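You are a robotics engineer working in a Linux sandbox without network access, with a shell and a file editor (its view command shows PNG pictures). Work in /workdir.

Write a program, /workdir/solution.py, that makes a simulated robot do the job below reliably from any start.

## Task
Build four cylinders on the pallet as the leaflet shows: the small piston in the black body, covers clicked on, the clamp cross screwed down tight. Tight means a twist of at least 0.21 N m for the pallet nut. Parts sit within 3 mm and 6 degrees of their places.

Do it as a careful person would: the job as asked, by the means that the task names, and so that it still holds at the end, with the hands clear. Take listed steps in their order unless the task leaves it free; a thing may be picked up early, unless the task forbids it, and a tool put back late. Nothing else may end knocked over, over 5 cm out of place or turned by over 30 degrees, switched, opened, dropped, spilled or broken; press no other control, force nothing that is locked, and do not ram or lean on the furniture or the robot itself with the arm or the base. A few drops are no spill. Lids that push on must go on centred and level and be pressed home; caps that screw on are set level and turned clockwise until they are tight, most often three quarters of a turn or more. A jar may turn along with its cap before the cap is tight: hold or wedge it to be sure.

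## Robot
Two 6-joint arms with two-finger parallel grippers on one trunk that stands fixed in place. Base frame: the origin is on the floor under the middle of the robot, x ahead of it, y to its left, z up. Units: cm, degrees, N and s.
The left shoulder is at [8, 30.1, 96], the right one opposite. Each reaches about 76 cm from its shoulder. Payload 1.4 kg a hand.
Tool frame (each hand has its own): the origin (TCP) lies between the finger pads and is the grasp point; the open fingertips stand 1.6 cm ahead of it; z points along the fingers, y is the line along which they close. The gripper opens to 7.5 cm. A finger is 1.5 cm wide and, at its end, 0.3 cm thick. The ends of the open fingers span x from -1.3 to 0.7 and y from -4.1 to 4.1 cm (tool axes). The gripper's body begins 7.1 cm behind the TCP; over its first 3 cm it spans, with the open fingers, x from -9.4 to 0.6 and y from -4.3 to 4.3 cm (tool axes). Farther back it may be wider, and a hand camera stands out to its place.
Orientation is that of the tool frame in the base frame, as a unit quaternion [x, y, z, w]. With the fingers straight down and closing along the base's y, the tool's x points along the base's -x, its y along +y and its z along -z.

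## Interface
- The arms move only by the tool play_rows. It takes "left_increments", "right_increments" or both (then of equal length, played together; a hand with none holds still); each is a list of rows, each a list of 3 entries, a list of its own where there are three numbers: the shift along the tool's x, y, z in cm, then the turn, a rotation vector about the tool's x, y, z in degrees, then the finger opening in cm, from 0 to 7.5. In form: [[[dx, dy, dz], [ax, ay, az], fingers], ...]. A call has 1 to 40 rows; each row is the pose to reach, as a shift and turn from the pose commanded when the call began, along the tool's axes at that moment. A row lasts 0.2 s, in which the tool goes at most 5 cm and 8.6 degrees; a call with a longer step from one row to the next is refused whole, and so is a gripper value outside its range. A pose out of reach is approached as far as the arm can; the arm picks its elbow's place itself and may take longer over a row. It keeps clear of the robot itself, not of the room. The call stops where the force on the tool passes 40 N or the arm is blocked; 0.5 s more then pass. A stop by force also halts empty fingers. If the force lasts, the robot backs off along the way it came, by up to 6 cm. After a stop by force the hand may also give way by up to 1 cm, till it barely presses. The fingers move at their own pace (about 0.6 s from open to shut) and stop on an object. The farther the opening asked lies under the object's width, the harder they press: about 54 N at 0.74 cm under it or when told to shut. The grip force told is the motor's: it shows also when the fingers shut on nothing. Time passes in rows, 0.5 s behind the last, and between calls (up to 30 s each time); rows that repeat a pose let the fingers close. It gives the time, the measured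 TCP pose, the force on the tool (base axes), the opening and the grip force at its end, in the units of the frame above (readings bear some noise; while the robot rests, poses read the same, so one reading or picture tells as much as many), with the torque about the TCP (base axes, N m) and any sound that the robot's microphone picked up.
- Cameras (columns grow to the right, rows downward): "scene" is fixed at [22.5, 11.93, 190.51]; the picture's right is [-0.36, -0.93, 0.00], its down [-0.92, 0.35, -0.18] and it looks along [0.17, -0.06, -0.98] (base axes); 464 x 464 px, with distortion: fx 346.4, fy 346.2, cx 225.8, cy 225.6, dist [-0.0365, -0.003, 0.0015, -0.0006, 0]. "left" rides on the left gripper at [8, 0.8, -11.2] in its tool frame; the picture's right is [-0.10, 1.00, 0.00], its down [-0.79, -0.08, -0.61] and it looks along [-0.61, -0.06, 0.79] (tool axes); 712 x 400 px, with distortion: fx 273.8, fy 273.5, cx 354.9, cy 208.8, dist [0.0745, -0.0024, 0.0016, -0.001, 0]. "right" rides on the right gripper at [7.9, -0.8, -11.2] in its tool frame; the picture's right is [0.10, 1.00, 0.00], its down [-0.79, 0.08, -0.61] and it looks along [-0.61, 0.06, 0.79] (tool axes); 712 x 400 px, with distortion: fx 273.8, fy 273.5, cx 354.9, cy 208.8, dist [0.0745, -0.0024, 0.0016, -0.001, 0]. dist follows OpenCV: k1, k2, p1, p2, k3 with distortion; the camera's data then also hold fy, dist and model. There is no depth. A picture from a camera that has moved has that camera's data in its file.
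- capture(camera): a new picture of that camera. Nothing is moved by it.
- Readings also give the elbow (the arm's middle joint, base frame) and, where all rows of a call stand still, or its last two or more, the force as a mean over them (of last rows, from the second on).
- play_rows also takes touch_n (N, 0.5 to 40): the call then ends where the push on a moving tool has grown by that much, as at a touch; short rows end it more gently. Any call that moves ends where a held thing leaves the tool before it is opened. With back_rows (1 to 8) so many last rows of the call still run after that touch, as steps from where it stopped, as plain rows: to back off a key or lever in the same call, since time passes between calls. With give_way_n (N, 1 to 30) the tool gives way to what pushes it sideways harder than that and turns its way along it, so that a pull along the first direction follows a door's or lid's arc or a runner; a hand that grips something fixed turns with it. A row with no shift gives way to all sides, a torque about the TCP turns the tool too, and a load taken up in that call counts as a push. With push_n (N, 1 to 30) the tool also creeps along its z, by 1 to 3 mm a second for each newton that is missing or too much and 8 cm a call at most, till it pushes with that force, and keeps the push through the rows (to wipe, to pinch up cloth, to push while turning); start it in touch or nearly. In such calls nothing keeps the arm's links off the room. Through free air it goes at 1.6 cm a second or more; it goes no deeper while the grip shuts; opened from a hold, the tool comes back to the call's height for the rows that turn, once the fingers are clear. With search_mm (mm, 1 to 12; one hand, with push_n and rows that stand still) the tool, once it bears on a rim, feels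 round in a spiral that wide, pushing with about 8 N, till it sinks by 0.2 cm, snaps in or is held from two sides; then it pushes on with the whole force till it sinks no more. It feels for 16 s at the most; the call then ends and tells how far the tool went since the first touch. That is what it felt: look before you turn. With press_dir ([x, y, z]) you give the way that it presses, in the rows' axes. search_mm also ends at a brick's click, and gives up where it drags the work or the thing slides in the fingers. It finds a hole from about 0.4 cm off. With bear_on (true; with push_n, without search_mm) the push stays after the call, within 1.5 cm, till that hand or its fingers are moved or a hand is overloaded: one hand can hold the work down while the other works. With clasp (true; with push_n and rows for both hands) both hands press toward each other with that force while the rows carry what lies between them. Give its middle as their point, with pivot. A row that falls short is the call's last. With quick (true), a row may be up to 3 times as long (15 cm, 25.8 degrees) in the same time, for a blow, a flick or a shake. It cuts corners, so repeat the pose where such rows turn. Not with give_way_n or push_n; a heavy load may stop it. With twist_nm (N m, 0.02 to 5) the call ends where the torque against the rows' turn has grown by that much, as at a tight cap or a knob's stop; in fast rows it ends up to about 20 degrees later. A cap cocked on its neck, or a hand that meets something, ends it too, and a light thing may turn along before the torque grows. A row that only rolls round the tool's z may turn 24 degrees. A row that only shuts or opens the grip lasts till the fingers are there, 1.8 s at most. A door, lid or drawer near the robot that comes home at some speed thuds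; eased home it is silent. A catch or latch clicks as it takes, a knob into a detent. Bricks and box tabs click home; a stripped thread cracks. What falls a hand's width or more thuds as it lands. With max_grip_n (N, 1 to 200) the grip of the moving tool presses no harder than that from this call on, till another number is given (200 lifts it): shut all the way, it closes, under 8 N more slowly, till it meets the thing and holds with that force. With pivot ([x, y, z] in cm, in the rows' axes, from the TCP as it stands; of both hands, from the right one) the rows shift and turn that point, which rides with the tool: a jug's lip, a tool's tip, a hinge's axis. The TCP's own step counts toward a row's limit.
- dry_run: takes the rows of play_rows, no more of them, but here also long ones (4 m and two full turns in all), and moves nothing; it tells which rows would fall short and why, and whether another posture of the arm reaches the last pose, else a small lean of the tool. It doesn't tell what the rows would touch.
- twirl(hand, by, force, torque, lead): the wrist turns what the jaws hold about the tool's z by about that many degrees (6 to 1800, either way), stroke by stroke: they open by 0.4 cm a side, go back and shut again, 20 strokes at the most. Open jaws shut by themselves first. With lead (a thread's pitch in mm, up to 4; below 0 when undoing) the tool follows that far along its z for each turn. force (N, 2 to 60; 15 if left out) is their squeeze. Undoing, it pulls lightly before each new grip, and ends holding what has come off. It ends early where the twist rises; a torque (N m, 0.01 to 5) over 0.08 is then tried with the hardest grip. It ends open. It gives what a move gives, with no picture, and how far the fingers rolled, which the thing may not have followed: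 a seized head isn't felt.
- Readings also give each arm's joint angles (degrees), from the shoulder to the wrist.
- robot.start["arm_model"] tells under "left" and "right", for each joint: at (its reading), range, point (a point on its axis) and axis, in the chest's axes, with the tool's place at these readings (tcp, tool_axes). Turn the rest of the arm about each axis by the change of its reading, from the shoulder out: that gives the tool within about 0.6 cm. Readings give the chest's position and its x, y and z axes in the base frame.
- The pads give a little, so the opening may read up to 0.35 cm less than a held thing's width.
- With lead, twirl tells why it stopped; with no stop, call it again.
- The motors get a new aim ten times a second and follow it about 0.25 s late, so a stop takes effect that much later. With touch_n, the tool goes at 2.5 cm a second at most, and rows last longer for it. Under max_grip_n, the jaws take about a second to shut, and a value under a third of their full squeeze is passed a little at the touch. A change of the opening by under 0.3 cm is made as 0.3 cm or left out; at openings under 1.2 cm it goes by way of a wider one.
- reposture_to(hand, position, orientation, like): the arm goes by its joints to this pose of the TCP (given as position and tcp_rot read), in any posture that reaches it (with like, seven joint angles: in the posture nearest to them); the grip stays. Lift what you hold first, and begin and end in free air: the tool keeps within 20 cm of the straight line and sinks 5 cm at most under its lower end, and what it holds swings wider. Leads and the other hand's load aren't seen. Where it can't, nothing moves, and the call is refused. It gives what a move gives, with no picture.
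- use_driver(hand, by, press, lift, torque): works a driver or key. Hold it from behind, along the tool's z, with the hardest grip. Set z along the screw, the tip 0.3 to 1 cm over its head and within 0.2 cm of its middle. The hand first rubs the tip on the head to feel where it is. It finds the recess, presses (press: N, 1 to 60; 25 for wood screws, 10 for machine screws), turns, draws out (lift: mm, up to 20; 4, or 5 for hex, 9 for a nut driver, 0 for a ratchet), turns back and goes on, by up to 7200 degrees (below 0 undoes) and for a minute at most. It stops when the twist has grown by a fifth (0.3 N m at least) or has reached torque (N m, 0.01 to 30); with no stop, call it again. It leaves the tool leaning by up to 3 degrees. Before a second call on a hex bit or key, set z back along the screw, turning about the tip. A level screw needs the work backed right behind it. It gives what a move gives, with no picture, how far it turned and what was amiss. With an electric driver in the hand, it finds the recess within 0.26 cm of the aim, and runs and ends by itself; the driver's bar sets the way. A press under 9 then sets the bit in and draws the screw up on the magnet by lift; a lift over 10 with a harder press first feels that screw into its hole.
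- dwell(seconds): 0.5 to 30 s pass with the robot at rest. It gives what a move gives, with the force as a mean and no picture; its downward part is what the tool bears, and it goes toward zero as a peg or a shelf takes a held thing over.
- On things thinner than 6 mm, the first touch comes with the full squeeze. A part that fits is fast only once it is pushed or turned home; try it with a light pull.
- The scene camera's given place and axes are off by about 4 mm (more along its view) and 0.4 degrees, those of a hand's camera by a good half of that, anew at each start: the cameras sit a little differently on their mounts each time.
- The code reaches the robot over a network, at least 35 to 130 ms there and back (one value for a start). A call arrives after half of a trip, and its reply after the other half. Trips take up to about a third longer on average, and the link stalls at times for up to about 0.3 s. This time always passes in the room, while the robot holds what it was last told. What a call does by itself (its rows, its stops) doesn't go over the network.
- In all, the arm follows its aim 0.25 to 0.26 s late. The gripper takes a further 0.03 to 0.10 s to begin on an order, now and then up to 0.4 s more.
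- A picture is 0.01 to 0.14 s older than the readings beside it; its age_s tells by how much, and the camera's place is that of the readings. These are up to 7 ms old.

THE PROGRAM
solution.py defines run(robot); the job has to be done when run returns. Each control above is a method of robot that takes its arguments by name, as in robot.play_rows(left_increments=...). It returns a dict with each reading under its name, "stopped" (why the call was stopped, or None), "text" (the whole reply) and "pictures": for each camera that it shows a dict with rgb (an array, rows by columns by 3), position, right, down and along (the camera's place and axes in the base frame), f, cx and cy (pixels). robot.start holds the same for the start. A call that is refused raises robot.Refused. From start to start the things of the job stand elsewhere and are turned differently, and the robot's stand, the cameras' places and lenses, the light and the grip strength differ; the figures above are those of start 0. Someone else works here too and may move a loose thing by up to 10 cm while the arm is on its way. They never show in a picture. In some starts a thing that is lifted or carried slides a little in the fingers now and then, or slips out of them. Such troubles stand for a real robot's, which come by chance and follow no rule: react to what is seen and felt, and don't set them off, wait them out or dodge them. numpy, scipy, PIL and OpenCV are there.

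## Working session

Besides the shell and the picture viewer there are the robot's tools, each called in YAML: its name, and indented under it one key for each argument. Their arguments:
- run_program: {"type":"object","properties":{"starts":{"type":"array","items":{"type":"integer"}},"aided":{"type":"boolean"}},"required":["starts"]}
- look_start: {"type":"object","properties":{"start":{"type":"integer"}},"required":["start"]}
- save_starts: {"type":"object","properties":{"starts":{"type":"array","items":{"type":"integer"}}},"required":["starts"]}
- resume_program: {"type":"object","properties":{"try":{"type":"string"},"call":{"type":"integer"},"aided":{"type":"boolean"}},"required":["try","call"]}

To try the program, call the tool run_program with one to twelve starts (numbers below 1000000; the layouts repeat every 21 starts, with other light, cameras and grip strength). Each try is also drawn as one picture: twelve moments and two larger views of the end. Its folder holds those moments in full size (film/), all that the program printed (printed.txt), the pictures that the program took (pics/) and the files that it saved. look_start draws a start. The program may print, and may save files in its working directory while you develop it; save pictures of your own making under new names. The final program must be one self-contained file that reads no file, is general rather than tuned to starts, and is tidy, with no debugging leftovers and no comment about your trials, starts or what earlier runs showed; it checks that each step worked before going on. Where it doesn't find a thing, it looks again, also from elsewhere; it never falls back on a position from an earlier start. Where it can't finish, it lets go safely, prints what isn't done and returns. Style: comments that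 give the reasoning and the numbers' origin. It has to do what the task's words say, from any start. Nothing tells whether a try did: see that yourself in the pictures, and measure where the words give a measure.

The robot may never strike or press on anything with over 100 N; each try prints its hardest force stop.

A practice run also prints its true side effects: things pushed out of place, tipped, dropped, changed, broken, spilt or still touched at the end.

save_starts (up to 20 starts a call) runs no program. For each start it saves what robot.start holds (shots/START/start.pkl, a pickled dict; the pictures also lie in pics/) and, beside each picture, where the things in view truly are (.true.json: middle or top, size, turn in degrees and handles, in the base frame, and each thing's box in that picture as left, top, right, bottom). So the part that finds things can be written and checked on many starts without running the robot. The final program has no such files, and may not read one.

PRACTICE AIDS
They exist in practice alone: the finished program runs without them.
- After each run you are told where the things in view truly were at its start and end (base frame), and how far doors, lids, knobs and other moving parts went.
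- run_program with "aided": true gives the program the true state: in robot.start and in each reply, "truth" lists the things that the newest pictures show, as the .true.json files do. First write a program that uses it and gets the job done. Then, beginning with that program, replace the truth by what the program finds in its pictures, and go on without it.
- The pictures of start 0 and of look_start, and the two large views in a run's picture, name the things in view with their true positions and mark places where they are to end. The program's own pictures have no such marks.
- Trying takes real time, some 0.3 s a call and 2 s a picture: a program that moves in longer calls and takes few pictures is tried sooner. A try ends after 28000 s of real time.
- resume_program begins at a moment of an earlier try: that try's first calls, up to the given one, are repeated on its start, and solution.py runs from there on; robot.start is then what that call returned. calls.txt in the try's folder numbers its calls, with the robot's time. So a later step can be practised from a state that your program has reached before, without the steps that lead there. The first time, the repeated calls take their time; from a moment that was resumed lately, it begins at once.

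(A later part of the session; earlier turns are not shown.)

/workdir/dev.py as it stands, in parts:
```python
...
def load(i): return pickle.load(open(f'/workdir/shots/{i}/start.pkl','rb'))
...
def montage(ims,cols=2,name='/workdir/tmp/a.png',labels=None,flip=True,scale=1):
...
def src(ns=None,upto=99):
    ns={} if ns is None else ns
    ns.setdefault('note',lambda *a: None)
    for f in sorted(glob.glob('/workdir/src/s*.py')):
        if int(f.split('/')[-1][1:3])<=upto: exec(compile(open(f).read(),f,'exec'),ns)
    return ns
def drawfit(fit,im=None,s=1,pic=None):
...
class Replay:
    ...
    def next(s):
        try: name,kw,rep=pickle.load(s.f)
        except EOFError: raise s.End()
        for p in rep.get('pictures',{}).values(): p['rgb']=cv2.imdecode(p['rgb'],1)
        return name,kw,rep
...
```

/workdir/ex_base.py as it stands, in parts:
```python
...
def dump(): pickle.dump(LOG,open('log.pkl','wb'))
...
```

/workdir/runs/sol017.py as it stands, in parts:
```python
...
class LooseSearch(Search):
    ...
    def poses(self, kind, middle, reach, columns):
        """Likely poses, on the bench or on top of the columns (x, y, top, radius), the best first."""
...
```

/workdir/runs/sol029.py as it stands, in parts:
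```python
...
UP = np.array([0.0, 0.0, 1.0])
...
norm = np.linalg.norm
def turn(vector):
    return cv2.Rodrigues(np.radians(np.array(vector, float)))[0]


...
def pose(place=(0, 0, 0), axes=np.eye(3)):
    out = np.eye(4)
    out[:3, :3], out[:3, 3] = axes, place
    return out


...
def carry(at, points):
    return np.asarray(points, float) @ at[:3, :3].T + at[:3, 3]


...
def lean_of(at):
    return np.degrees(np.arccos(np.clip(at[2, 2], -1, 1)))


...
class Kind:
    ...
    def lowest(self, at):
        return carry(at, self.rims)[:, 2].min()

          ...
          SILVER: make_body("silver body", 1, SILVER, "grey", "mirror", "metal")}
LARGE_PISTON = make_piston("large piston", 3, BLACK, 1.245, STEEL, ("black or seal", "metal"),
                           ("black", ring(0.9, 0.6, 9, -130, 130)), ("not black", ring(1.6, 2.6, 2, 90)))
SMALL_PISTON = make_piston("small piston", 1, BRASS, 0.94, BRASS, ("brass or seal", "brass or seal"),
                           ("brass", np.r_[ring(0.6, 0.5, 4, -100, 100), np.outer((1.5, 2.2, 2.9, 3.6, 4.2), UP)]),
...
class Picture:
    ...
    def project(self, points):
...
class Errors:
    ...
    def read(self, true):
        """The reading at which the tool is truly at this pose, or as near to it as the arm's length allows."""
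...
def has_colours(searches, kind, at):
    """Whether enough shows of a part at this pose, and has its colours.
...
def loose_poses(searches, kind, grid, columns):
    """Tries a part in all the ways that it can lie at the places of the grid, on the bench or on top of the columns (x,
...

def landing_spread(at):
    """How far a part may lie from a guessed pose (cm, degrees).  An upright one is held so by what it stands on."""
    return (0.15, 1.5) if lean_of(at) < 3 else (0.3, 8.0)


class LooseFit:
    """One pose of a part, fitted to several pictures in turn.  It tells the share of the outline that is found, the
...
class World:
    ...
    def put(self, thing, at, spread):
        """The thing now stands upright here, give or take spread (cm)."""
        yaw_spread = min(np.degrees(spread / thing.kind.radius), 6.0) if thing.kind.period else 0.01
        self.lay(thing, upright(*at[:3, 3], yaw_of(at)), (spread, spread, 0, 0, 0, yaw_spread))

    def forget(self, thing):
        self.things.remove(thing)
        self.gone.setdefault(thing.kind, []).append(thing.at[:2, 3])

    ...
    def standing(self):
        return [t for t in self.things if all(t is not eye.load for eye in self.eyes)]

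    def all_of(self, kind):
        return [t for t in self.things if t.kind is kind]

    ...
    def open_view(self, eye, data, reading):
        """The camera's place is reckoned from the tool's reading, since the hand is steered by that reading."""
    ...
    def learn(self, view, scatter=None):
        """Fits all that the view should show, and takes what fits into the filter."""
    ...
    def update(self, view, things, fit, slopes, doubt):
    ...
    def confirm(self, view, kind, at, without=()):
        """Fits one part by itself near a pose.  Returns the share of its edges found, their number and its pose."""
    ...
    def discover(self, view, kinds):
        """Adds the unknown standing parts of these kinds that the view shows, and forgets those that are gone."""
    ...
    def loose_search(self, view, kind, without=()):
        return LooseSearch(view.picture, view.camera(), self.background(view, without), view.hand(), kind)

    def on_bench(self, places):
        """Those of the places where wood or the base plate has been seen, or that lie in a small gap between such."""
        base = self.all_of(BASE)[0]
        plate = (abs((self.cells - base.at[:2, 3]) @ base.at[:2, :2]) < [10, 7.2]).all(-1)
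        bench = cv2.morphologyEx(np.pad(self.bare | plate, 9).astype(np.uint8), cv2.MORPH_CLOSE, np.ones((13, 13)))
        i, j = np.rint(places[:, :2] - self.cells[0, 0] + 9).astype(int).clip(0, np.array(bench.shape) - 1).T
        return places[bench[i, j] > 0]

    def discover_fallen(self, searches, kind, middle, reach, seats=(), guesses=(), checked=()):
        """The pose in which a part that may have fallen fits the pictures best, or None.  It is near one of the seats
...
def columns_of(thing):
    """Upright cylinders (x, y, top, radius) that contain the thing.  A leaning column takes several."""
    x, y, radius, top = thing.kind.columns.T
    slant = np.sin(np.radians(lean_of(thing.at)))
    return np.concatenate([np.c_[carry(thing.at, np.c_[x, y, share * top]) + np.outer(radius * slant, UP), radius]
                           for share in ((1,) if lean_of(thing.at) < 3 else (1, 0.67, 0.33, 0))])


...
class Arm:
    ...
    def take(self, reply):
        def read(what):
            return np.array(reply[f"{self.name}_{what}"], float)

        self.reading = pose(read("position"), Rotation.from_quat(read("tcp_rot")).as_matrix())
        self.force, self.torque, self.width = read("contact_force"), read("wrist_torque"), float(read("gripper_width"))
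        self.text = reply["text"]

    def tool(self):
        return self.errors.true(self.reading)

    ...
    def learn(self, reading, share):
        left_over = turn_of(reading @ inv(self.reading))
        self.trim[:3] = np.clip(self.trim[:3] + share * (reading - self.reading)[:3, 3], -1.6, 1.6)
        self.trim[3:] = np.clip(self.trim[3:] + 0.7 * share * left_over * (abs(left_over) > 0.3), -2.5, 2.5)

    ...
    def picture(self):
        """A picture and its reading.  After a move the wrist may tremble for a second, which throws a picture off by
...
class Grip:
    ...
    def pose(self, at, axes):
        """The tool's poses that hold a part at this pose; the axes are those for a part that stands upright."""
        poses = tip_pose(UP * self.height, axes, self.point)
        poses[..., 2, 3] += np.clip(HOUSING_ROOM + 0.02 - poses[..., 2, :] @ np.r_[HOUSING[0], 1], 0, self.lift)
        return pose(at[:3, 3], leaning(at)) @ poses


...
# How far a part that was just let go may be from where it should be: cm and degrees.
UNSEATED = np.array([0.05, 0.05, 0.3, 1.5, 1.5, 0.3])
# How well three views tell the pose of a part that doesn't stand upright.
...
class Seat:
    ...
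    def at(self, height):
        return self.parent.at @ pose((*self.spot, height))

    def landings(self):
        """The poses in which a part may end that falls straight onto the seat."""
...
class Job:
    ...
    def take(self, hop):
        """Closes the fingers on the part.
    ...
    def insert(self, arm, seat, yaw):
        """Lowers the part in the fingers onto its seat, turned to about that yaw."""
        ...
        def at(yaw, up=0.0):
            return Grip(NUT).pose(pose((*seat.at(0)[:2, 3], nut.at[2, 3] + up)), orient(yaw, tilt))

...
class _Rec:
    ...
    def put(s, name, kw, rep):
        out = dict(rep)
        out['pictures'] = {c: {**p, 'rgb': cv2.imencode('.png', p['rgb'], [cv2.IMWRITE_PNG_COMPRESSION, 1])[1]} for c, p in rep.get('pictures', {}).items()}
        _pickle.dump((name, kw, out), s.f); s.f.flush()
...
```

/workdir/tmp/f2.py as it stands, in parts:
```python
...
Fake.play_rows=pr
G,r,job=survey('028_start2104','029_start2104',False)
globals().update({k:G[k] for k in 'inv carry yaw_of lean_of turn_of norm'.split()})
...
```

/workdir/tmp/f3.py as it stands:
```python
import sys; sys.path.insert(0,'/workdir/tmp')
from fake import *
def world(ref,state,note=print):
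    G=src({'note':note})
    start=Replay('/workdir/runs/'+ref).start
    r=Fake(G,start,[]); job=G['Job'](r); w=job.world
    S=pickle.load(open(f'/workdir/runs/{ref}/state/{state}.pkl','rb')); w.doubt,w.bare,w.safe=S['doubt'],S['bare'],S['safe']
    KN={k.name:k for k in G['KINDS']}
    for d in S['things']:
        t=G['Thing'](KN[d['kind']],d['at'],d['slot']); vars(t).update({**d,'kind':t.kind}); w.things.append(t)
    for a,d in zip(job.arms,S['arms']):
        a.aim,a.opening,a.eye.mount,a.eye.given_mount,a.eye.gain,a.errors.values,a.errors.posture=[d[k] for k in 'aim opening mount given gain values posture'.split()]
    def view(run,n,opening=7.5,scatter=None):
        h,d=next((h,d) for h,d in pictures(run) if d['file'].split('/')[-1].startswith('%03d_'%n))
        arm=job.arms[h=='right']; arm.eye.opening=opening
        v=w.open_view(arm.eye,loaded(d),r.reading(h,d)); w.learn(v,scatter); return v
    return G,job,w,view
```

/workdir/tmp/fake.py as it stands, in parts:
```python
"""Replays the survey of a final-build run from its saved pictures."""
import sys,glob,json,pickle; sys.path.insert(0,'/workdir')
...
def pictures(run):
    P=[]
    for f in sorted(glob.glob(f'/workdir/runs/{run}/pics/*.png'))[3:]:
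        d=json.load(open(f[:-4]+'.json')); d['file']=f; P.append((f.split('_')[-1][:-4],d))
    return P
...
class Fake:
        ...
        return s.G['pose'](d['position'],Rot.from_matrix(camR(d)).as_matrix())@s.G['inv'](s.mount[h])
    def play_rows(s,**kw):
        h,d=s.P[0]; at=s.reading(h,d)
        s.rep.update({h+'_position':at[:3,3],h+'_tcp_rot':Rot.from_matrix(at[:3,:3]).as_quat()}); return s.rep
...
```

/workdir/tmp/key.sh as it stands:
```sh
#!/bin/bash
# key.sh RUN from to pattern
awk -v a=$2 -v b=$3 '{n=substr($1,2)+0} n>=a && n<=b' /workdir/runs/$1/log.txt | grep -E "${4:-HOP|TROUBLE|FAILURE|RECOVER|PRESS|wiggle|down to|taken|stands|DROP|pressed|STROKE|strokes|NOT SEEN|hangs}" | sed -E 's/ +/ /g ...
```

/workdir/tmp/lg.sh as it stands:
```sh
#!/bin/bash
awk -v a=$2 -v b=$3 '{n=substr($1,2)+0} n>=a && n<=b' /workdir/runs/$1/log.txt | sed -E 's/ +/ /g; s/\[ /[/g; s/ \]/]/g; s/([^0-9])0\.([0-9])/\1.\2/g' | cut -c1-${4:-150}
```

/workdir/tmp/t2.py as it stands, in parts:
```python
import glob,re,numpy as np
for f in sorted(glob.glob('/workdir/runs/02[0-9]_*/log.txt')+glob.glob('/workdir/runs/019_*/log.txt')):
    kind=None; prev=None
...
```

```bash
cd /workdir; cat > tmp/f4.py <<'E'
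import sys; sys.path.insert(0,'/workdir/tmp')
from f3 import *
G,job,w,view=world('029_start2104',163,lambda *a:None)
globals().update({k:G[k] for k in 'inv carry yaw_of lean_of turn_of norm LooseFit has_colours loose_poses columns_of UP pose turn'.split()})
K=G['BODIES'][G['SILVER']]; w.forget(w.all_of(K)[0]); R='028_start2104'
for n in (169,171): v=view(R,n); print(n,{t.kind.name:round(v.shares[t],2) for t in v.shares})
s=w.loose_search(v,K); at=w.discover_fallen([s],K,np.array([46.2,36.3]),18); print(at[:3,3],lean_of(at),at[:3,2])
S=[]
for n in (174,176,178):
    v=view(R,n); print(n,{t.kind.name:round(v.shares[t],2) for t in v.shares}); S.append(w.loose_search(v,K))
spot=carry(at,UP*K.height/2)
grid=w.on_bench(S[0].grid(K,spot[:2],5)); cols=np.concatenate([columns_of(t) for t in w.standing() if t.placed])
L=loose_poses(S,K,grid,cols); print(len(L))
F=[LooseFit(S,K,a) for a in L[:105]]+[LooseFit(S,K,at,G['landing_spread'](at))]
F=[f for f in F if f.count]; F.sort(key=LooseFit.merit,reverse=True)
for f in F[:8]: print(round(f.share,2),round(f.count),round(f.inner),carry(f.at,UP*1.6),f.at[:3,2],has_colours(S,K,f.at),round(K.lowest(f.at),2))
ims=[]
for s in S:
    fit=s.fit(K,F[0].at,np.diag(np.repeat([0.02,0.3],3)**2),(2,)); im=drawfit(fit,s=4); u,v_=(s.picture.project(carry(s.to_camera@F[0].at,UP*1.6))*4).astype(int); ims.append(im[v_-200:v_+200,u-200:u+200])
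montage(ims,3)
for n in (188,190,192,195,199,201):
    v=view(R,n); new=w.discover(v,[K]); print(n,[(t.at[:2,3]) for t in new],[w.confirm(v,K,t.at,[t])[:2] for t in new])
    for t in new: w.things.remove(t)
E
python tmp/f4.py
```

```text
169 {'base plate': np.float64(0.98), 'clamp cross': np.float64(0.87), 'large piston': np.float64(0.0), 'small piston': np.float64(0.62), 'pallet': np.float64(0.94), 'red body': np.float64(0.97), 'black body': np.float64(0.82), 'spring': np.float64(0.93)}
171 {'base plate': np.float64(0.95), 'cover': np.float64(0.79), 'large piston': np.float64(0.98), 'pallet': np.float64(0.92), 'spring': np.float64(0.94), 'red body': np.float64(0.0), 'black body': np.float64(0.87)}
[46.08 36.69 77.61] 172.92180448186258 [ 0.04 -0.12 -0.99]
174 {'base plate': np.float64(0.98), 'pallet': np.float64(1.0), 'cover': np.float64(0.8), 'red body': np.float64(0.98)}
176 {'base plate': np.float64(0.97), 'pallet': np.float64(0.91), 'cover': np.float64(0.89), 'red body': np.float64(0.0), 'black body': np.float64(0.97)}
178 {'base plate': np.float64(0.92), 'cover': np.float64(0.86), 'large piston': np.float64(0.81), 'small piston': np.float64(0.96), 'pallet': np.float64(0.88), 'spring': np.float64(0.87), 'red body': np.float64(0.99), 'black body': np.float64(0.0)}
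40
0.5 131 16 [46.94 36.55 75.58] [0.   0.05 1.  ] True 73.91
0.5 134 2 [46.92 36.56 75.62] [-0.01 -0.06 -1.  ] True 73.92
0.48 143 10 [46.85 36.52 75.71] [0.03 0.09 1.  ] True 73.97
0.49 143 -2 [46.89 36.54 75.68] [ 0.01 -0.05 -1.  ] True 74.0
0.48 136 -1 [46.92 36.55 75.64] [-0.01 -0.06 -1.  ] True 73.93
0.47 143 -4 [46.82 36.5  75.76] [ 0.03 -0.04 -1.  ] True 74.08
0.44 144 16 [46.95 36.54 75.65] [0.09 0.02 1.  ] True 73.91
0.45 146 -6 [46.46 36.1  76.27] [ 0.53 -0.84  0.04] True 74.24
188 [] []
190 [] []
192 [] []
195 [array([46.89, 36.53])] [(np.float64(0.6797153024911036), np.float64(42.14999999999998))]
199 [] []
201 [] []
```

View /workdir/tmp/a.png

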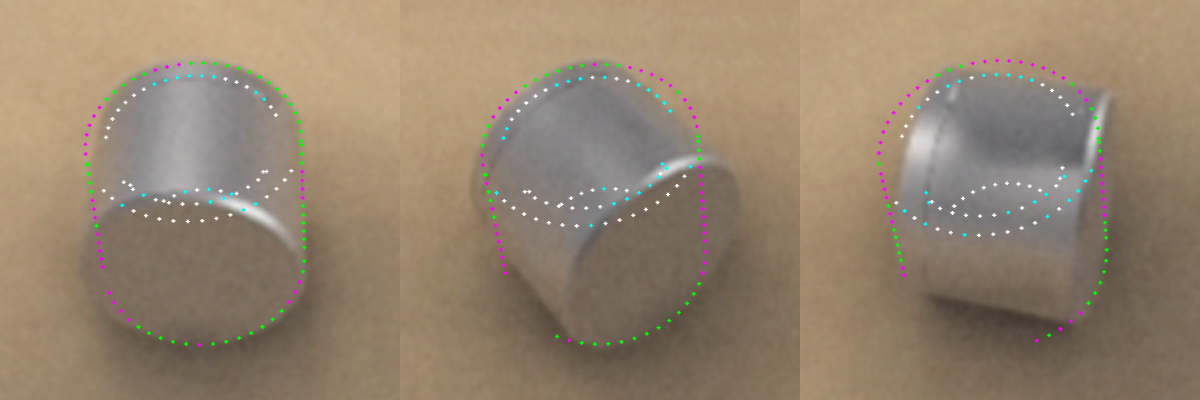

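```bash
cd /workdir; cat >> tmp/f4.py <<'E'
import time; t0=time.process_time()
mid=carry(F[0].at,UP*1.6); mid[2]=76
F2=[LooseFit(S,K,pose(mid,turn(UP*y)@turn([0,90,0]))@pose(-UP*1.6)) for y in range(0,360,20)]
print(time.process_time()-t0)
for y,f in zip(range(0,360,20),F2):
    if f.count: print(y,round(f.share,2),round(f.count),round(f.inner),carry(f.at,UP*1.6),f.at[:3,2],has_colours(S,K,f.at),round(K.lowest(f.at),2))
print([(round(lean_of(a)),round(np.degrees(np.arctan2(a[1,2],a[0,2]))),carry(a,UP*1.6)) for a in L if 80<lean_of(a)<100])
E
python tmp/f4.py | tail -22
```

```text
0.49 143 -2 [46.89 36.54 75.68] [ 0.01 -0.05 -1.  ] True 74.0
0.48 136 -1 [46.92 36.55 75.64] [-0.01 -0.06 -1.  ] True 73.93
0.47 143 -4 [46.82 36.5  75.76] [ 0.03 -0.04 -1.  ] True 74.08
0.44 144 16 [46.95 36.54 75.65] [0.09 0.02 1.  ] True 73.91
0.45 146 -6 [46.46 36.1  76.27] [ 0.53 -0.84  0.04] True 74.24
188 [] []
190 [] []
192 [] []
195 [array([46.89, 36.53])] [(np.float64(0.6797153024911036), np.float64(42.14999999999998))]
199 [] []
201 [] []
1.1270763769999999
20 0.89 141 35 [46.63 36.36 75.96] [0.77 0.64 0.01] True 73.96
40 0.89 142 34 [46.67 36.35 75.93] [ 0.75  0.66 -0.01] True 73.94
60 0.89 141 34 [46.67 36.35 75.93] [ 0.75  0.66 -0.01] True 73.94
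120 0.47 146 7 [46.59 36.19 76.18] [-0.52  0.85 -0.02] True 74.18
140 0.43 142 3 [46.93 36.36 75.98] [-0.74  0.67  0.04] True 73.95
200 0.83 145 22 [46.67 36.37 75.94] [-0.78 -0.63  0.02] True 73.94
220 0.9 143 23 [46.67 36.36 75.94] [-0.75 -0.66  0.01] True 73.95
240 0.75 139 12 [46.72 36.38 75.88] [-0.71 -0.7   0.03] True 73.86
300 0.48 146 -4 [46.59 36.19 76.2 ] [ 0.52 -0.85  0.02] True 74.19
[(90, 120, array([46.14, 36.13, 75.98])), (90, 135, array([43.8 , 34.17, 75.98])), (90, -60, array([46.3 , 36.33, 75.98])), (90, -45, array([43.8 , 34.17, 75.98])), (90, 15, array([46.14, 36.5 , 75.98])), (90, 105, array([43.39, 34.5 , 75.98])), (90, 90, array([46.14, 36.5 , 75.98])), (90, -75, array([43.39, 34.5 , 75.98]))]
```

```bash
cd /workdir; ls runs/029_start2101/state | sort -n | tr '\n' ' '; tmp/key.sh 029_start2101 230 350 'HOP' 130; tmp/lg.sh 029_start2101 312 317 200; cat > tmp/f5.py <<'E'
import sys; sys.path.insert(0,'/workdir/tmp')
from f3 import *
G,job,w,view=world('029_start2101',294,lambda *a:None)
globals().update({k:G[k] for k in 'inv carry yaw_of lean_of turn_of norm LooseFit has_colours loose_poses columns_of UP pose turn'.split()})
K=G['LARGE_PISTON']; R='028_start2101'
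body=w.all_of(G['BODIES'][G['SILVER']])[0]; seat=G['Seat'](K,body,(0,0),0.4,2.8,slack=0.8)
for n in (336,344,357,360): v=view(R,n,1.0); print(n,{t.kind.name:round(v.shares[t],2) for t in v.shares})
p=[t for t in w.all_of(K) if not t.placed][0]; w.put(p,seat.at(0.4),0.1); p.placed=True
v=view(R,368,2.0,{p:G['UNSEATED']}); print({t.kind.name:(round(v.shares[t],2),round(v.counts[t])) for t in v.shares},v.shares[p],v.counts[p],p in v.poses and (v.poses[p]-seat.at(.4))[:3,3])
S=[]
for n in (370,372,374):
    v=view(R,n); print(n,{t.kind.name:round(v.shares[t],2) for t in v.shares},v.shares[p]); S.append(w.loose_search(v,K,[p]))
F=[LooseFit(S,K,a,G['landing_spread'](a)) for a in seat.landings()]
print('home',F[0].share,F[0].count)
F=[f for f in F if f.count]; F.sort(key=LooseFit.merit,reverse=True)
for f in F[:8]: print(round(f.share,2),round(f.count),round(f.inner),carry(f.at,UP*1.6),f.at[:3,2])
ims=[]
for s in S:
    fit=s.fit(K,seat.at(.4),np.diag(np.repeat([0.1,0.3],3)**2),(3,2,)); print(fit.shares,fit.counts); im=drawfit(fit,s=8); u,v_=(s.picture.project(carry(s.to_camera@seat.at(.4),UP*3.2))*8).astype(int); ims.append(im[v_-200:v_+200,u-200:u+200])
montage(ims,3)
E
python tmp/f5.py
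```

```text
69.pkl 116.pkl 136.pkl 185.pkl 217.pkl 239.pkl 267.pkl 294.pkl 317.pkl 344.pkl 367.pkl 397.pkl 420.pkl 442.pkl 474.pkl 514.pkl 553.pkl 595.pkl 628.pkl [239 255] HOP large piston [51.98 -42.71] right cost 3.1 tilt 40 yaw -15 Grip lean 0 to 0 [60.28 5.33 76.2] True
[267 285] HOP small piston [41.85 14.34] right cost .6 tilt 35 yaw 50 Grip lean 0 to 0 [60.12 -1.42 76.2] True
[294 308] HOP large piston [44.06 -40.86] right cost .3 tilt 30 yaw -15 Grip lean 0 to 0 [53.51 5.47 76.2] True
[317 335] HOP large piston [42.2 -31.97] right cost .0 tilt 25 yaw -5 Grip lean 0 to 0 [53.33 -1.27 76.2] True
[344 364] HOP spring [47.26 -.67] left cost 1.1 tilt 35 yaw -5 Grip lean 0 to 0 [60.25 5.35 78.98] True
[312 329] r 2 rows [53.16 5.31 83.06] lag [.22 -.07 .38] F [2.1 1.6 .5] T [-.02 .01 0.] w .86 
[312 329] m4 [-.09 .03 -.44]
[313 330] r 2 rows [53.27 5.27 82.51] lag [.16 -.05 .32] F [4.7 3.5 -1.2] T [-.01 .02 .03] w .86 
[313 330] down to 2.1999999999999997 [.02 -.01 -.17]
[314 332] r 6 rows [53.32 5.34 81.19] lag [.11 -.11 -.17] F [.6 1.4 .5] T [-.01 -.01 .01] w .86 
[314 332] down to .4 [.07 .06 .31]
[315 333] r 1 rows [53.32 5.32 81.12] lag [.11 -.09 -.1] F [-1.4 -2.1 .1] T [-.01 .02 -.01] w 1.95 
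[316 335] r 5 rows [53.32 5.27 84.31] lag [.17 -.01 .51] F [-1.7 -.5 -.4] T [.03 -.01 .01] w 1.95 
[317 335] look shift [.01 -.02 -0.] [-.03 .01 .03] basepl:.94/122 pallet:.81/306 redbod:.88/62 blackb:.83/52 smallp:.55/31 cover:.87/31 redbod:.80/32 silver:.84/45 largep:.63/24 largep:.64/30
[317 335] stands large piston [.07 .04 -.02] lean .0
[317 335] HOP large piston [42.2 -31.97] right cost .0 tilt 25 yaw -5 Grip lean 0 to 0 [53.33 -1.27 76.2] True
336 {'base plate': np.float64(0.91), 'pallet': np.float64(0.88), 'red body': np.float64(0.9), 'black body': np.float64(0.72), 'small piston': np.float64(0.1), 'cover': np.float64(0.44), 'silver body': np.float64(0.67), 'large piston': np.float64(0.84)}
344 {'base plate': np.float64(0.81), 'pallet': np.float64(0.88), 'red body': np.float64(0.85), 'black body': np.float64(0.81), 'small piston': np.float64(0.57), 'cover': np.float64(0.81), 'silver body': np.float64(0.71), 'large piston': np.float64(0.92)}
357 {'base plate': np.float64(0.88), 'pallet': np.float64(0.78), 'red body': np.float64(0.8), 'black body': np.float64(0.86), 'small piston': np.float64(0.59), 'cover': np.float64(0.84), 'silver body': np.float64(0.68), 'large piston': np.float64(0.65)}
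360 {'base plate': np.float64(0.9), 'pallet': np.float64(0.8), 'red body': np.float64(0.79), 'black body': np.float64(0.87), 'small piston': np.float64(0.55), 'cover': np.float64(0.87), 'silver body': np.float64(0.56), 'large piston': np.float64(0.55)}
{'base plate': (np.float64(0.96), 112), 'pallet': (np.float64(0.81), 292), 'red body': (np.float64(0.75), 35), 'black body': (np.float64(0.83), 50), 'small piston': (np.float64(0.56), 32), 'cover': (np.float64(0.81), 32), 'silver body': (np.float64(0.87), 45), 'large piston': (np.float64(0.59), 25)} 0.4585987261146492 31.400000000000023 [ 0.01 -0.01  0.01]
370 {'base plate': np.float64(0.98), 'pallet': np.float64(0.72), 'red body': np.float64(0.88), 'black body': np.float64(0.72), 'small piston': np.float64(0.44), 'silver body': np.float64(0.86), 'large piston': np.float64(0.65)} 0.5128205128205124
372 {'base plate': np.float64(0.94), 'pallet': np.float64(0.81), 'red body': np.float64(0.79), 'black body': np.float64(0.78), 'small piston': np.float64(0.44), 'cover': np.float64(0.75), 'silver body': np.float64(0.94), 'large piston': np.float64(0.66)} 0.47999999999999965
374 {'base plate': np.float64(0.97), 'clamp cross': np.float64(0.92), 'pallet': np.float64(0.89), 'red body': np.float64(0.85), 'black body': np.float64(0.82), 'small piston': np.float64(0.54), 'cover': np.float64(0.78), 'silver body': np.float64(0.94), 'large piston': np.float64(0.7)} 0.4740740740740736
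home 0.5278514588859414 75.40000000000002
0.69 58 0 [53.35  5.24 77.78] [0.08 0.12 0.99]
0.63 59 0 [53.37  5.42 77.76] [0.08 0.04 1.  ]
0.62 61 0 [53.39  5.45 77.77] [0.07 0.03 1.  ]
0.59 64 0 [53.4   5.42 77.78] [0.06 0.04 1.  ]
0.58 67 0 [53.56  5.35 77.77] [-0.    0.07  1.  ]
0.55 71 0 [53.42  5.52 77.81] [ 0.03 -0.03  1.  ]
0.54 72 0 [53.54  5.54 77.8 ] [-0.01 -0.03  1.  ]
0.54 74 0 [53.44  5.52 77.81] [ 0.03 -0.03  1.  ]
[0.51] [23.4]
[0.48] [25.]
[0.47] [27.]
```

View /workdir/tmp/a.png

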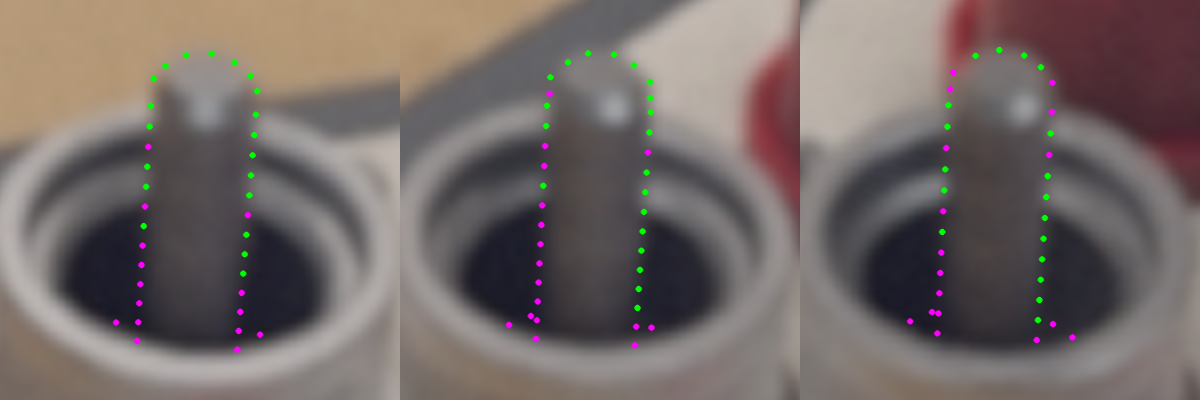

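```bash
cd /workdir; sed -n 70,220p src/s40_fit.py; sed -n 1,40p src/s20_shape.py
```

```text
def pixel_slopes(points, pull, frame):
    """The same for shifts and turns (degrees) of the points along and about the axes of frame."""
    return np.c_[pull @ frame[:3, :3], np.radians(np.cross(points - frame[:3, 3], pull) @ frame[:3, :3])]


def peaks(strength, steps):
    """Local maxima along each row, placed between the samples by a parabola: (places, heights), 0 high elsewhere."""
    before, at, after = strength[:, :-2], strength[:, 1:-1], strength[:, 2:]
    peak = (at >= before) & (at > after) & (before > 0) & (after > 0)
    shift = (steps[1] - steps[0]) / 2 * (after - before) / np.maximum(2 * at - before - after, 1e-6)
    return steps[1:-1] + shift * peak, at * peak


class Edges:
    """The edges that the first `count` of things should show in a picture; poses are in the camera's frame."""

    def __init__(self, picture, things, count, gap=3.0, outline_only=False):
        self.picture = picture
        columns = []
        for i, (shape, at) in enumerate(things[:count]):
            points, along, number = shape.edges(-at[:3, 3] @ at[:3, :3], gap / picture.focal[0])
            columns.append((points, carry(at, points), along @ at[:3, :3].T, number, np.full(len(points), i)))
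        own, points, along, number, owner = [np.concatenate(column) for column in zip(*columns)]
        pixels = picture.project(points)
        way = picture.project(points + 0.01 * along) - pixels
        normal = unit(np.c_[-way[:, 1], way[:, 0]])
        index = np.flatnonzero(picture.inside(pixels, 3) & (points[:, 2] > 2))
        depth = cast(things, points[index] / points[index, 2:])[0]
        index = index[depth > points[index, 2] - 0.03]
        # What lies just to either side tells whether there is an edge at all, and between which colours.  A crease
        # within one colour is weak, and of use only where no change of colour lies within two pixels.
        sides = picture.rays(np.concatenate([pixels[index] + k * normal[index] for k in (-0.25, 0.25, -2, 2)]))
        depth, stuff, facing, which = [np.array(np.split(column, 4)) for column in cast(things, sides)]
        change = stuff[0] != stuff[1]
        crease = ((facing[2] * facing[3]).sum(1) < 0.5) | (abs(depth[0] - depth[1]) > 0.8)
        crease &= ((facing[0] * facing[1]).sum(1) < 0.85) | (abs(depth[0] - depth[1]) > 0.8)
        keep = change | (crease & (stuff[2:] == stuff[0]).all(0) & (not outline_only))
        keep &= ~((stuff == FINGER) & (depth < points[index, 2] + 1.0)).any(0)
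        stuff = stuff[:2]
        index, self.stuff, self.change = index[keep], stuff[:, keep], change[keep]
        self.own, self.points, self.number, self.owner = own[index], points[index], number[index], owner[index]
        self.pixels, self.normal = pixels[index], normal[index]
        step = COLOUR[self.stuff[1]] - COLOUR[self.stuff[0]]
        # Close under a part the white pallet lies in such deep shadow that it is the darker of the two.
        shaded = np.diff(COLOUR[self.stuff] * np.where(self.stuff == WHITE, 0.33, 1)[..., None], axis=0)[0]
        self.ways = unit(np.stack([step, np.where(norm(shaded, axis=1, keepdims=True) > 60, shaded, step)], 1))
        # Bare metal mirrors its surroundings, and like colours differ by shading only: such edges have no known sign.
        metal = np.isin(self.stuff, METALS).any(0)
        self.signed = (norm(step, axis=1) > np.where(metal, 110, 35)) & (self.stuff != VOID).all(0)
        self.weight = np.where(self.signed, 1.0, np.where(self.change, 0.6, 0.3))

    def strength(self, slope):
        """How well colour slopes (edge, place, colour) agree with each edge."""
        size = norm(slope, axis=-1)
        along = (slope @ self.ways.transpose(0, 2, 1)).max(-1)
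        return np.where(self.signed[:, None], size * np.clip(along / (size + 1e-6) / 0.7, 0, 1), size)

    def best_shift(self, reach):
        """The shift in the picture, up to reach pixels, that lays most of the edges on edges of the right kind."""
        step = 1 if reach <= 8 else 2
        rgb = cv2.GaussianBlur(self.picture.rgb, (0, 0), 0.6 * step)
        slopes = [cv2.Sobel(rgb, -1, dx, 1 - dx, scale=1 / 8) for dx in (1, 0)]
        span = np.arange(-(reach // step), reach // step + 1) * step
        shifts = np.stack(np.meshgrid(span, span), -1).reshape(-1, 2)
        shifts = shifts[norm(shifts, axis=1) <= reach]
        some = self.pick(np.flatnonzero(self.change)[::max(1, self.change.sum() // 250)])
        u, v = np.moveaxis(np.rint(some.pixels).astype(int)[:, None] + shifts, -1, 0)
        u, v = u.clip(0, self.picture.width - 1), v.clip(0, self.picture.height - 1)
        across = slopes[0][v, u] * some.normal[:, :1, None] + slopes[1][v, u] * some.normal[:, 1:, None]
        along = slopes[1][v, u] * some.normal[:, :1, None] - slopes[0][v, u] * some.normal[:, 1:, None]
        s = np.maximum(some.strength(across) - 0.7 * norm(along, axis=-1), 0)
        score = some.weight @ (s / (s + 8.0)) * (1 - 0.15 * (norm(shifts, axis=1) / reach) ** 2)
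        return shifts[score.argmax()].astype(float)

    def pick(self, index):
        out = copy.copy(self)
        for name, value in vars(self).items():
            if name != "picture":
                setattr(out, name, value[:, index] if name == "stuff" else value[index])
        return out

    def candidates(self, reach, shift):
        """Along each edge's normal: places (pixels from the edge) where the colour changes fastest, and how fast,
        in grey levels per pixel."""
        steps = np.arange(-reach - 1, reach + 1.01, 0.5)
        along = self.normal[:, ::-1] * [1, -1]
        line = (self.pixels + shift)[:, None] + steps[:, None] * self.normal[:, None]
        light = sum(self.picture.sample(self.picture.light, line + k * along[:, None]) for k in (-1.2, 0, 1.2))
        light = light.clip(1) / 3
        slope = (light[:, 2:] - light[:, :-2]) / (2 * np.sqrt(light.mean(1, keepdims=True)))
        place, strength = peaks(self.strength(slope) * self.picture.inside(line[:, 1:-1], 1), steps[1:-1])
        return place + (self.normal @ shift)[:, None], strength


class Fit:
    """Moves things (in the camera's frame) till their edges lie on the picture's.

    The unknowns are steps of six numbers: one of the whole room against the camera, then one of each thing in its
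    own frame; `doubt` is their covariance.  `room` moves with the things and `hand` with the camera; these two only
    hide things or give them a background.
    """

    def __init__(self, picture, things, doubt, room=(), hand=(), reaches=(4, 2), search=0):
        count = len(things)
        prior = inv(doubt)
        self.state, self.doubt = np.zeros(len(prior)), doubt
        self.poses, motion = [at for _, at in things], np.eye(4)
        self.shares, self.counts, self.edges = np.zeros(count), np.zeros(count), None
        for stage, reach in enumerate(reaches):
            scene = [(shape, at) for (shape, _), at in zip(things, self.poses)]
            scene += [(shape, motion @ at) for shape, at in room] + list(hand)
            edges = Edges(picture, scene, count, gap=4.0 if reach > 4 else 3.0, outline_only=reach > 4)
            if edges.change.sum() < 6:
                return
            shift = edges.best_shift(search) if search and stage == 0 else np.zeros(2)
            place, strength = edges.candidates(reach, shift)
            # Grain makes slopes of 2 or 3 grey levels; of two edges near each other the stronger is liked better.
            firm, liking = strength ** 2 / (strength ** 2 + 5.0 ** 2), strength / (strength + 15.0)
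            rows, offset = np.arange(len(place)), edges.normal @ shift
            points, here = edges.points, np.zeros(len(place))
            for width in np.geomspace(0.7 * reach, max(0.5, 0.2 * reach), 5):
                j = (liking * np.exp(-0.5 * ((place - offset[:, None]) / (1.5 * width)) ** 2)).argmax(1)
                aim = place[rows, j]
                weight = edges.weight * firm[rows, j] / (1 + ((aim - offset) / width) ** 2) ** 2
                pull = picture.pull(points, edges.normal)
                slopes = np.zeros((len(points), len(prior)))
                slopes[:, :6] = pixel_slopes(points, pull, motion)
                for i, at in enumerate(self.poses):
                    own = edges.owner == i
                    slopes[own, 6 + 6 * i:12 + 6 * i] = pixel_slopes(points[own], pull[own], at)
                information = slopes.T @ (slopes * weight[:, None]) + prior
                self.state += np.linalg.solve(information, slopes.T @ (weight * (aim - here)) - prior @ self.state)
                motion = step_pose(self.state[:6])
                self.poses = [motion @ at @ step_pose(self.state[6 + 6 * i:12 + 6 * i])
                              for i, (_, at) in enumerate(things)]
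                stack = np.array(self.poses)[edges.owner]
                points = np.einsum("kij,kj->ki", stack[:, :3, :3], edges.own) + stack[:, :3, 3]
                offset = here = ((picture.project(points) - edges.pixels) * edges.normal).sum(1)
        self.edges, self.doubt = edges, inv(information)
        # An edge counts as found where a clear change of colour lies within a pixel of it.
        self.found = (abs(aim - here) < 1.0) & (strength[rows, j] > 4.0)
        worth = edges.weight * np.where(edges.change, 1.0, 0.5)
        self.counts = np.bincount(edges.owner, worth, count)
        self.shares = np.bincount(edges.owner, worth * self.found, count) / np.maximum(self.counts, 1e-6)


# ---------------------------------------------------------------- solids

(VOID, WOOD, PLATE, WHITE, RED, BLACK, SILVER, BLUE, ORANGE, YELLOW, BRASS, STEEL, HOLE, COIL, FINGER) = range(15)
METALS = (STEEL, COIL, SILVER)
# Colours (R, G, B) as the hand cameras show them where the bench top is WOOD.
COLOUR = np.array([(90, 90, 95), (158, 128, 88), (62, 66, 74), (168, 165, 158), (135, 28, 38), (36, 35, 37),
                   (130, 128, 128), (45, 85, 150), (195, 70, 42), (175, 135, 30), (135, 90, 30), (120, 112, 108),
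                   (45, 42, 40), (115, 108, 102), (42, 41, 40)], np.float32)


class Shape:
    """A solid made of turned profiles and convex blocks, in its own frame."""

    def __init__(self):
        self.lathes, self.blocks, self.lines = [], [], []

    def lathe(self, stuff, profile, at=(0.0, 0.0)):
        self.lathes.append((stuff, np.array(profile, float), np.array([at[0], at[1], 0.0])))
        return self

    def block(self, stuff, corners):
        self.blocks.append((stuff, np.unique(ConvexHull(corners).equations.round(6), axis=0)))
        return self

    def slab(self, stuff, outline, low, high):
        for z in (low, high):
            ring = np.c_[outline, np.full(len(outline), z)]
            self.lines += [(a, b) for a, b in zip(ring, np.roll(ring, 1, 0)) if norm(a - b) > 1]
        return self.block(stuff, [(x, y, z) for x, y in outline for z in (low, high)])

    def edges(self, eye, gap):
        """Points along all rims and outlines as seen from eye, gap radians apart: place, direction, edge number."""
        found, lines = [], [(a, b, 1000 + i) for i, (a, b) in enumerate(self.lines)]
        for i, (_, profile, at) in enumerate(self.lathes):
            d = eye - at
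            step = gap * norm(d - UP * profile[:, 1].mean())
            for j, (r, z) in enumerate(profile):
                if r > 0 and (j == 0 or (r, z) != tuple(profile[0])):
                    n = int(np.clip(2 * np.pi * r / step, 8, 90))
                    a = (np.arange(n) + 0.5) * 2 * np.pi / n
```

```bash
cd /workdir; sed -n 40,62p src/s20_shape.py; grep -n "kind.shape\|close_up" src/*.py | cut -c1-170; cat tmp/ed.py; ls -d runs/0[12]*_start* | awk -F/ '{print $2}' | awk -F_ '{c[$1]++} END{for(k in c) printf "%s:%d ",k,c[k]}' | tr ' ' '\n' | sort | tr '\n' ' '; df -h . | tail -1; ls runs/*/rec.pkl | wc -l
```

```text
                    a = (np.arange(n) + 0.5) * 2 * np.pi / n
                    c, s = np.cos(a), np.sin(a)
                    found.append((np.c_[r * c, r * s, 0 * a + z] + at, np.c_[-s, c, 0 * a], np.full(n, 40 * i + j)))
            for j, ((r, z0), (r1, z1)) in enumerate(zip(profile[:-1], profile[1:])):
                if 0 < r == r1 < norm(d[:2]) and z1 - z0 > 0.25:
                    for side in (-1, 1):
                        a = np.arctan2(d[1], d[0]) + side * np.arccos(r / norm(d[:2]))
                        foot = at + (r + 0.002) * np.array([np.cos(a), np.sin(a), 0])
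                        lines.append((foot + UP * z0, foot + UP * z1, 40 * i + 20 + j))
        for a, b, number in lines:
            n = int(np.clip(norm(b - a) / (gap * norm(eye - (a + b) / 2)), 1, 70))
            share = (np.arange(n)[:, None] + 1) / (n + 1)
            found.append((a + share * (b - a), np.tile(unit(b - a), (n, 1)), np.full(n, number)))
        return [np.concatenate(column) for column in zip(*found)]

    def hit(self, eye, rays):
        """First hit of each ray: its distance (in ray lengths), the stuff and the surface's normal."""
        best = np.full(len(rays), np.inf)
        stuffs, normals = np.zeros(len(rays), int), np.zeros((len(rays), 3))

        def keep(index, t, stuff, normal):
            nearer = t < best[index]
            index = index[nearer]
src/s30_parts.py:40:        self.close_up = shape
src/s30_parts.py:164:LARGE_PISTON.close_up = copy.deepcopy(LARGE_PISTON.shape).lathe(RED, [(1.255, 0.21), (1.255, 0.51)])
src/s55_find.py:158:        return Fit(self.picture, [(kind.shape, self.to_camera @ at)], doubt, self.room, self.hand, reaches, search)
src/s60_world.py:45:        load = [(eye.load.kind.shape, inv(eye.mount) @ eye.hold)] if eye.load else []
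src/s60_world.py:183:        return ([(t.kind.shape, to_camera @ t.at) for t in self.in_view(view) if t not in without and not t.misses]
src/s60_world.py:197:        solids = [(t.kind.shape, to_camera @ t.at) for t in things]
src/s60_world.py:224:            other = Fit(view.picture, [(eye.load.kind.close_up, first)], block_diag(1e-6 * np.eye(6), loose),
src/s60_world.py:343:            fit = Fit(view.picture, [(kind.shape, to_camera @ at @ upright(0, 0, 0, yaw))], doubt, room, view.hand(),
src/s60_world.py:371:                    search.explain([(kind.shape, to_camera @ at)])
def sub(f,a,b,n=1):
    f='/workdir/src/'+f if f[0]=='s' else '/workdir/'+f
    s=open(f).read(); assert a in s,(f,a); open(f,'w').write(s.replace(a,b,n))
def span(f,a,b,new):
    f='/workdir/src/'+f if f[0]=='s' else '/workdir/'+f
    s=open(f).read(); i=s.index(a); j=s.index(b,i) if b else len(s); open(f,'w').write(s[:i]+new+s[j:])
010:1 011:1 012:8 013:4 014:12 015:1 016:12 017:4 018:2 019:6 020:12 021:1 022:9 023:12 024:6 025:1 026:1 027:12 028:12 029:2 /dev/vda        252G   20G   62G  25% /
108
```

```bash
cd /workdir; cat > tmp/seatstat.py <<'E'
import sys,re,os,copy; sys.path.insert(0,'/workdir/tmp')
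from fake import *
G=src({'note':lambda *a:None})
globals().update({k:G[k] for k in 'inv carry yaw_of lean_of turn_of norm UP pose turn'.split()})
E0=G['Shape'].edges
def edges(self,eye,gap):
    out=E0(self,eye,gap); keep=out[0][:,2]>getattr(self,'dark',-9); return [c[keep] for c in out]
G['Shape'].edges=edges
KN={k.name:k for k in G['KINDS']}
def restore(start,path):
    r=Fake(G,start,[]); job=G['Job'](r); w=job.world
    S=pickle.load(open(path,'rb')); w.doubt,w.bare=S['doubt'],S['bare']
    for d in S['things']:
        t=G['Thing'](KN[d['kind']],d['at'],d['slot']); vars(t).update({**d,'kind':t.kind}); w.things.append(t)
    for a,d in zip(job.arms,S['arms']):
        a.aim,a.opening,a.eye.mount,a.eye.given_mount,a.eye.gain,a.errors.values,a.errors.posture=[d[k] for k in 'aim opening mount given gain values posture'.split()]
    return job
out=[]
for run in sys.argv[2:]:
    F='/workdir/runs/'+run
    ns=[int(m) for m in re.findall(r'\[(\d+) \d+\] stands (?:large|small) piston',open(F+'/log.txt').read())]
    ns=[n for n in ns if os.path.exists(f'{F}/state/{n}.pkl')]
    if not ns: continue
    f=open(F+'/rec.pkl','rb'); recs=[pickle.load(f) for _ in range(max(ns)+1)]
    start=recs[0][2]
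    for p in start['pictures'].values(): p['rgb']=cv2.imdecode(p['rgb'],1)
    for n in ns:
        name,kw,rep=recs[n]
        if name!='capture': continue
        h=kw['camera']; d=dict(rep['pictures'][h]); d['rgb']=cv2.imdecode(d['rgb'],1)
        last=next(r[2] for r in recs[n::-1] if r[0]=='play_rows')
        row=[]
        for dark in (-9,1.0,2.2,2.8):
            for k in G['PISTONS']: k.shape.dark=dark
            job=restore(start,f'{F}/state/{n}.pkl'); w=job.world; arm=job.arms[h=='right']; arm.take(last); arm.eye.opening=arm.width
            P=[t for t in w.things if t.placed and t.kind in G['PISTONS']]; p=min(P,key=lambda t:norm((t.at-arm.tool())[:2,3]))
            B=[t for t in w.things if t.kind in G['BODIES'].values()]; b=min(B,key=lambda t:norm((t.at-p.at)[:2,3]))
            ghosts=[]
            for e in B:
                if all(norm((e.at-t.at)[:2,3])>1 for t in P):
                    g=G['Thing'](G['SMALL_PISTON'] if 'black' in e.kind.name else G['LARGE_PISTON'],e.at@pose(UP*.4),len(w.doubt)); w.doubt=np.pad(w.doubt,(0,6)); w.things.append(g); w.put(g,g.at,.1); g.placed=True; ghosts.append((g,e))
            w.put(p,p.at,.1)
            v=w.open_view(arm.eye,d,arm.reading); w.learn(v,{t:G['UNSEATED'] for t in [p]+[g for g,_ in ghosts]})
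            off=(v.poses[p]-b.at@pose(UP*.4)) if p in v.poses else None
            row.append((v.shares.get(p,0),v.counts.get(p,0),None if off is None else (*off[:3,3],lean_of(v.poses[p])),[(e.kind.name,v.shares.get(g,0),v.counts.get(g,0)) for g,e in ghosts]))
        out.append((run,n,b.kind.name,row))
pickle.dump(out,open(sys.argv[1],'wb'))
E
R=$(ls runs | grep -E '^0(20|22|23|24|27|29)_'); A=$(echo "$R" | awk 'NR%2==0'); B=$(echo "$R" | awk 'NR%2==1'); (python tmp/seatstat.py tmp/ssA.pkl $A &  python tmp/seatstat.py tmp/ssB.pkl $B; wait) 2>&1 | tail -5
cat > tmp/ss2.py <<'E'
import pickle,numpy as np
np.set_printoptions(suppress=True,precision=2,linewidth=200)
O=pickle.load(open('/workdir/tmp/ssA.pkl','rb'))+pickle.load(open('/workdir/tmp/ssB.pkl','rb'))
for b in ('red body','black body','silver body'):
    for k,dark in enumerate((-9,1.0,2.2,2.8)):
        R=[o[3][k] for o in O if o[2]==b]; s=np.array([r[0] for r in R]); c=np.array([r[1] for r in R]); P=np.array([r[2] for r in R if r[2]])
        g=np.array([x[1] for o in O for x in o[3][k][3] if x[0]==b and x[2]>=8])
        print(b,dark,len(R),'share',np.percentile(s,[0,3,10,50]),'count',np.percentile(c,[0,50]),'xy',np.percentile(np.hypot(P[:,0],P[:,1]),[50,95,100]),'z',np.percentile(P[:,2],[0,5,95,100]),'lean',np.percentile(P[:,3],[95,100]),'| empty',len(g),np.percentile(g,[50,90,97,100]))
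E
python tmp/ss2.py
```

```text
red body -9 88 share [0.17 0.58 0.68 0.79] count [10.4 47. ] xy [0.05 0.15 0.26] z [-0.42 -0.16  0.07  0.23] lean [0.43 0.59] | empty 121 [0.08 0.21 0.36 0.92]
red body 1.0 88 share [0.29 0.7  0.73 0.89] count [10.4 40.5] xy [0.05 0.15 0.26] z [-0.53 -0.33  0.05  0.17] lean [0.53 0.88] | empty 121 [0.08 0.19 0.38 0.91]
red body 2.2 88 share [0.68 0.73 0.8  0.93] count [ 6.4 30. ] xy [0.05 0.15 0.27] z [-0.53 -0.32  0.05  0.17] lean [0.54 0.86] | empty 119 [0.09 0.19 0.28 0.92]
red body 2.8 88 share [0.58 0.71 0.78 0.91] count [ 2.4 22.8] xy [0.05 0.15 0.27] z [-0.53 -0.33  0.05  0.17] lean [0.49 0.86] | empty 119 [0.11 0.25 0.32 0.68]
black body -9 43 share [0.55 0.6  0.62 0.75] count [32.   42.15] xy [0.05 0.13 0.16] z [-0.1  -0.06  0.03  0.13] lean [0.54 0.67] | empty 23 [0.17 0.71 0.82 0.82]
black body 1.0 43 share [0.6  0.62 0.64 0.78] count [32. 41.] xy [0.05 0.13 0.16] z [-0.1  -0.06  0.03  0.13] lean [0.59 0.67] | empty 23 [0.18 0.66 0.82 0.82]
black body 2.2 43 share [0.61 0.69 0.74 0.88] count [28. 34.] xy [0.05 0.13 0.16] z [-0.1  -0.06  0.03  0.13] lean [0.49 0.61] | empty 22 [0.15 0.69 0.81 0.84]
black body 2.8 43 share [0.69 0.72 0.79 0.89] count [25. 27.] xy [0.05 0.12 0.16] z [-0.09 -0.05  0.03  0.12] lean [0.4  0.43] | empty 21 [0.11 0.56 0.87 0.88]
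silver body -9 41 share [0.46 0.52 0.53 0.62] count [20.8 36.2] xy [0.05 0.13 0.17] z [-0.04 -0.02  0.07  0.21] lean [0.45 0.54] | empty 97 [0.24 0.37 0.47 0.48]
silver body 1.0 41 share [0.57 0.58 0.63 0.73] count [19.8 30.8] xy [0.05 0.13 0.14] z [-0.04 -0.02  0.04  0.08] lean [0.41 0.54] | empty 97 [0.23 0.39 0.44 0.48]
silver body 2.2 41 share [0.62 0.74 0.76 0.87] count [16.2 21. ] xy [0.05 0.13 0.14] z [-0.41 -0.02  0.04  0.08] lean [0.42 0.52] | empty 97 [0.25 0.38 0.47 0.52]
silver body 2.8 41 share [0.65 0.68 0.72 0.85] count [13.8 16.8] xy [0.05 0.12 0.14] z [-0.42 -0.02  0.04  0.08] lean [0.33 0.51] | empty 95 [0.28 0.42 0.49 0.57]
```

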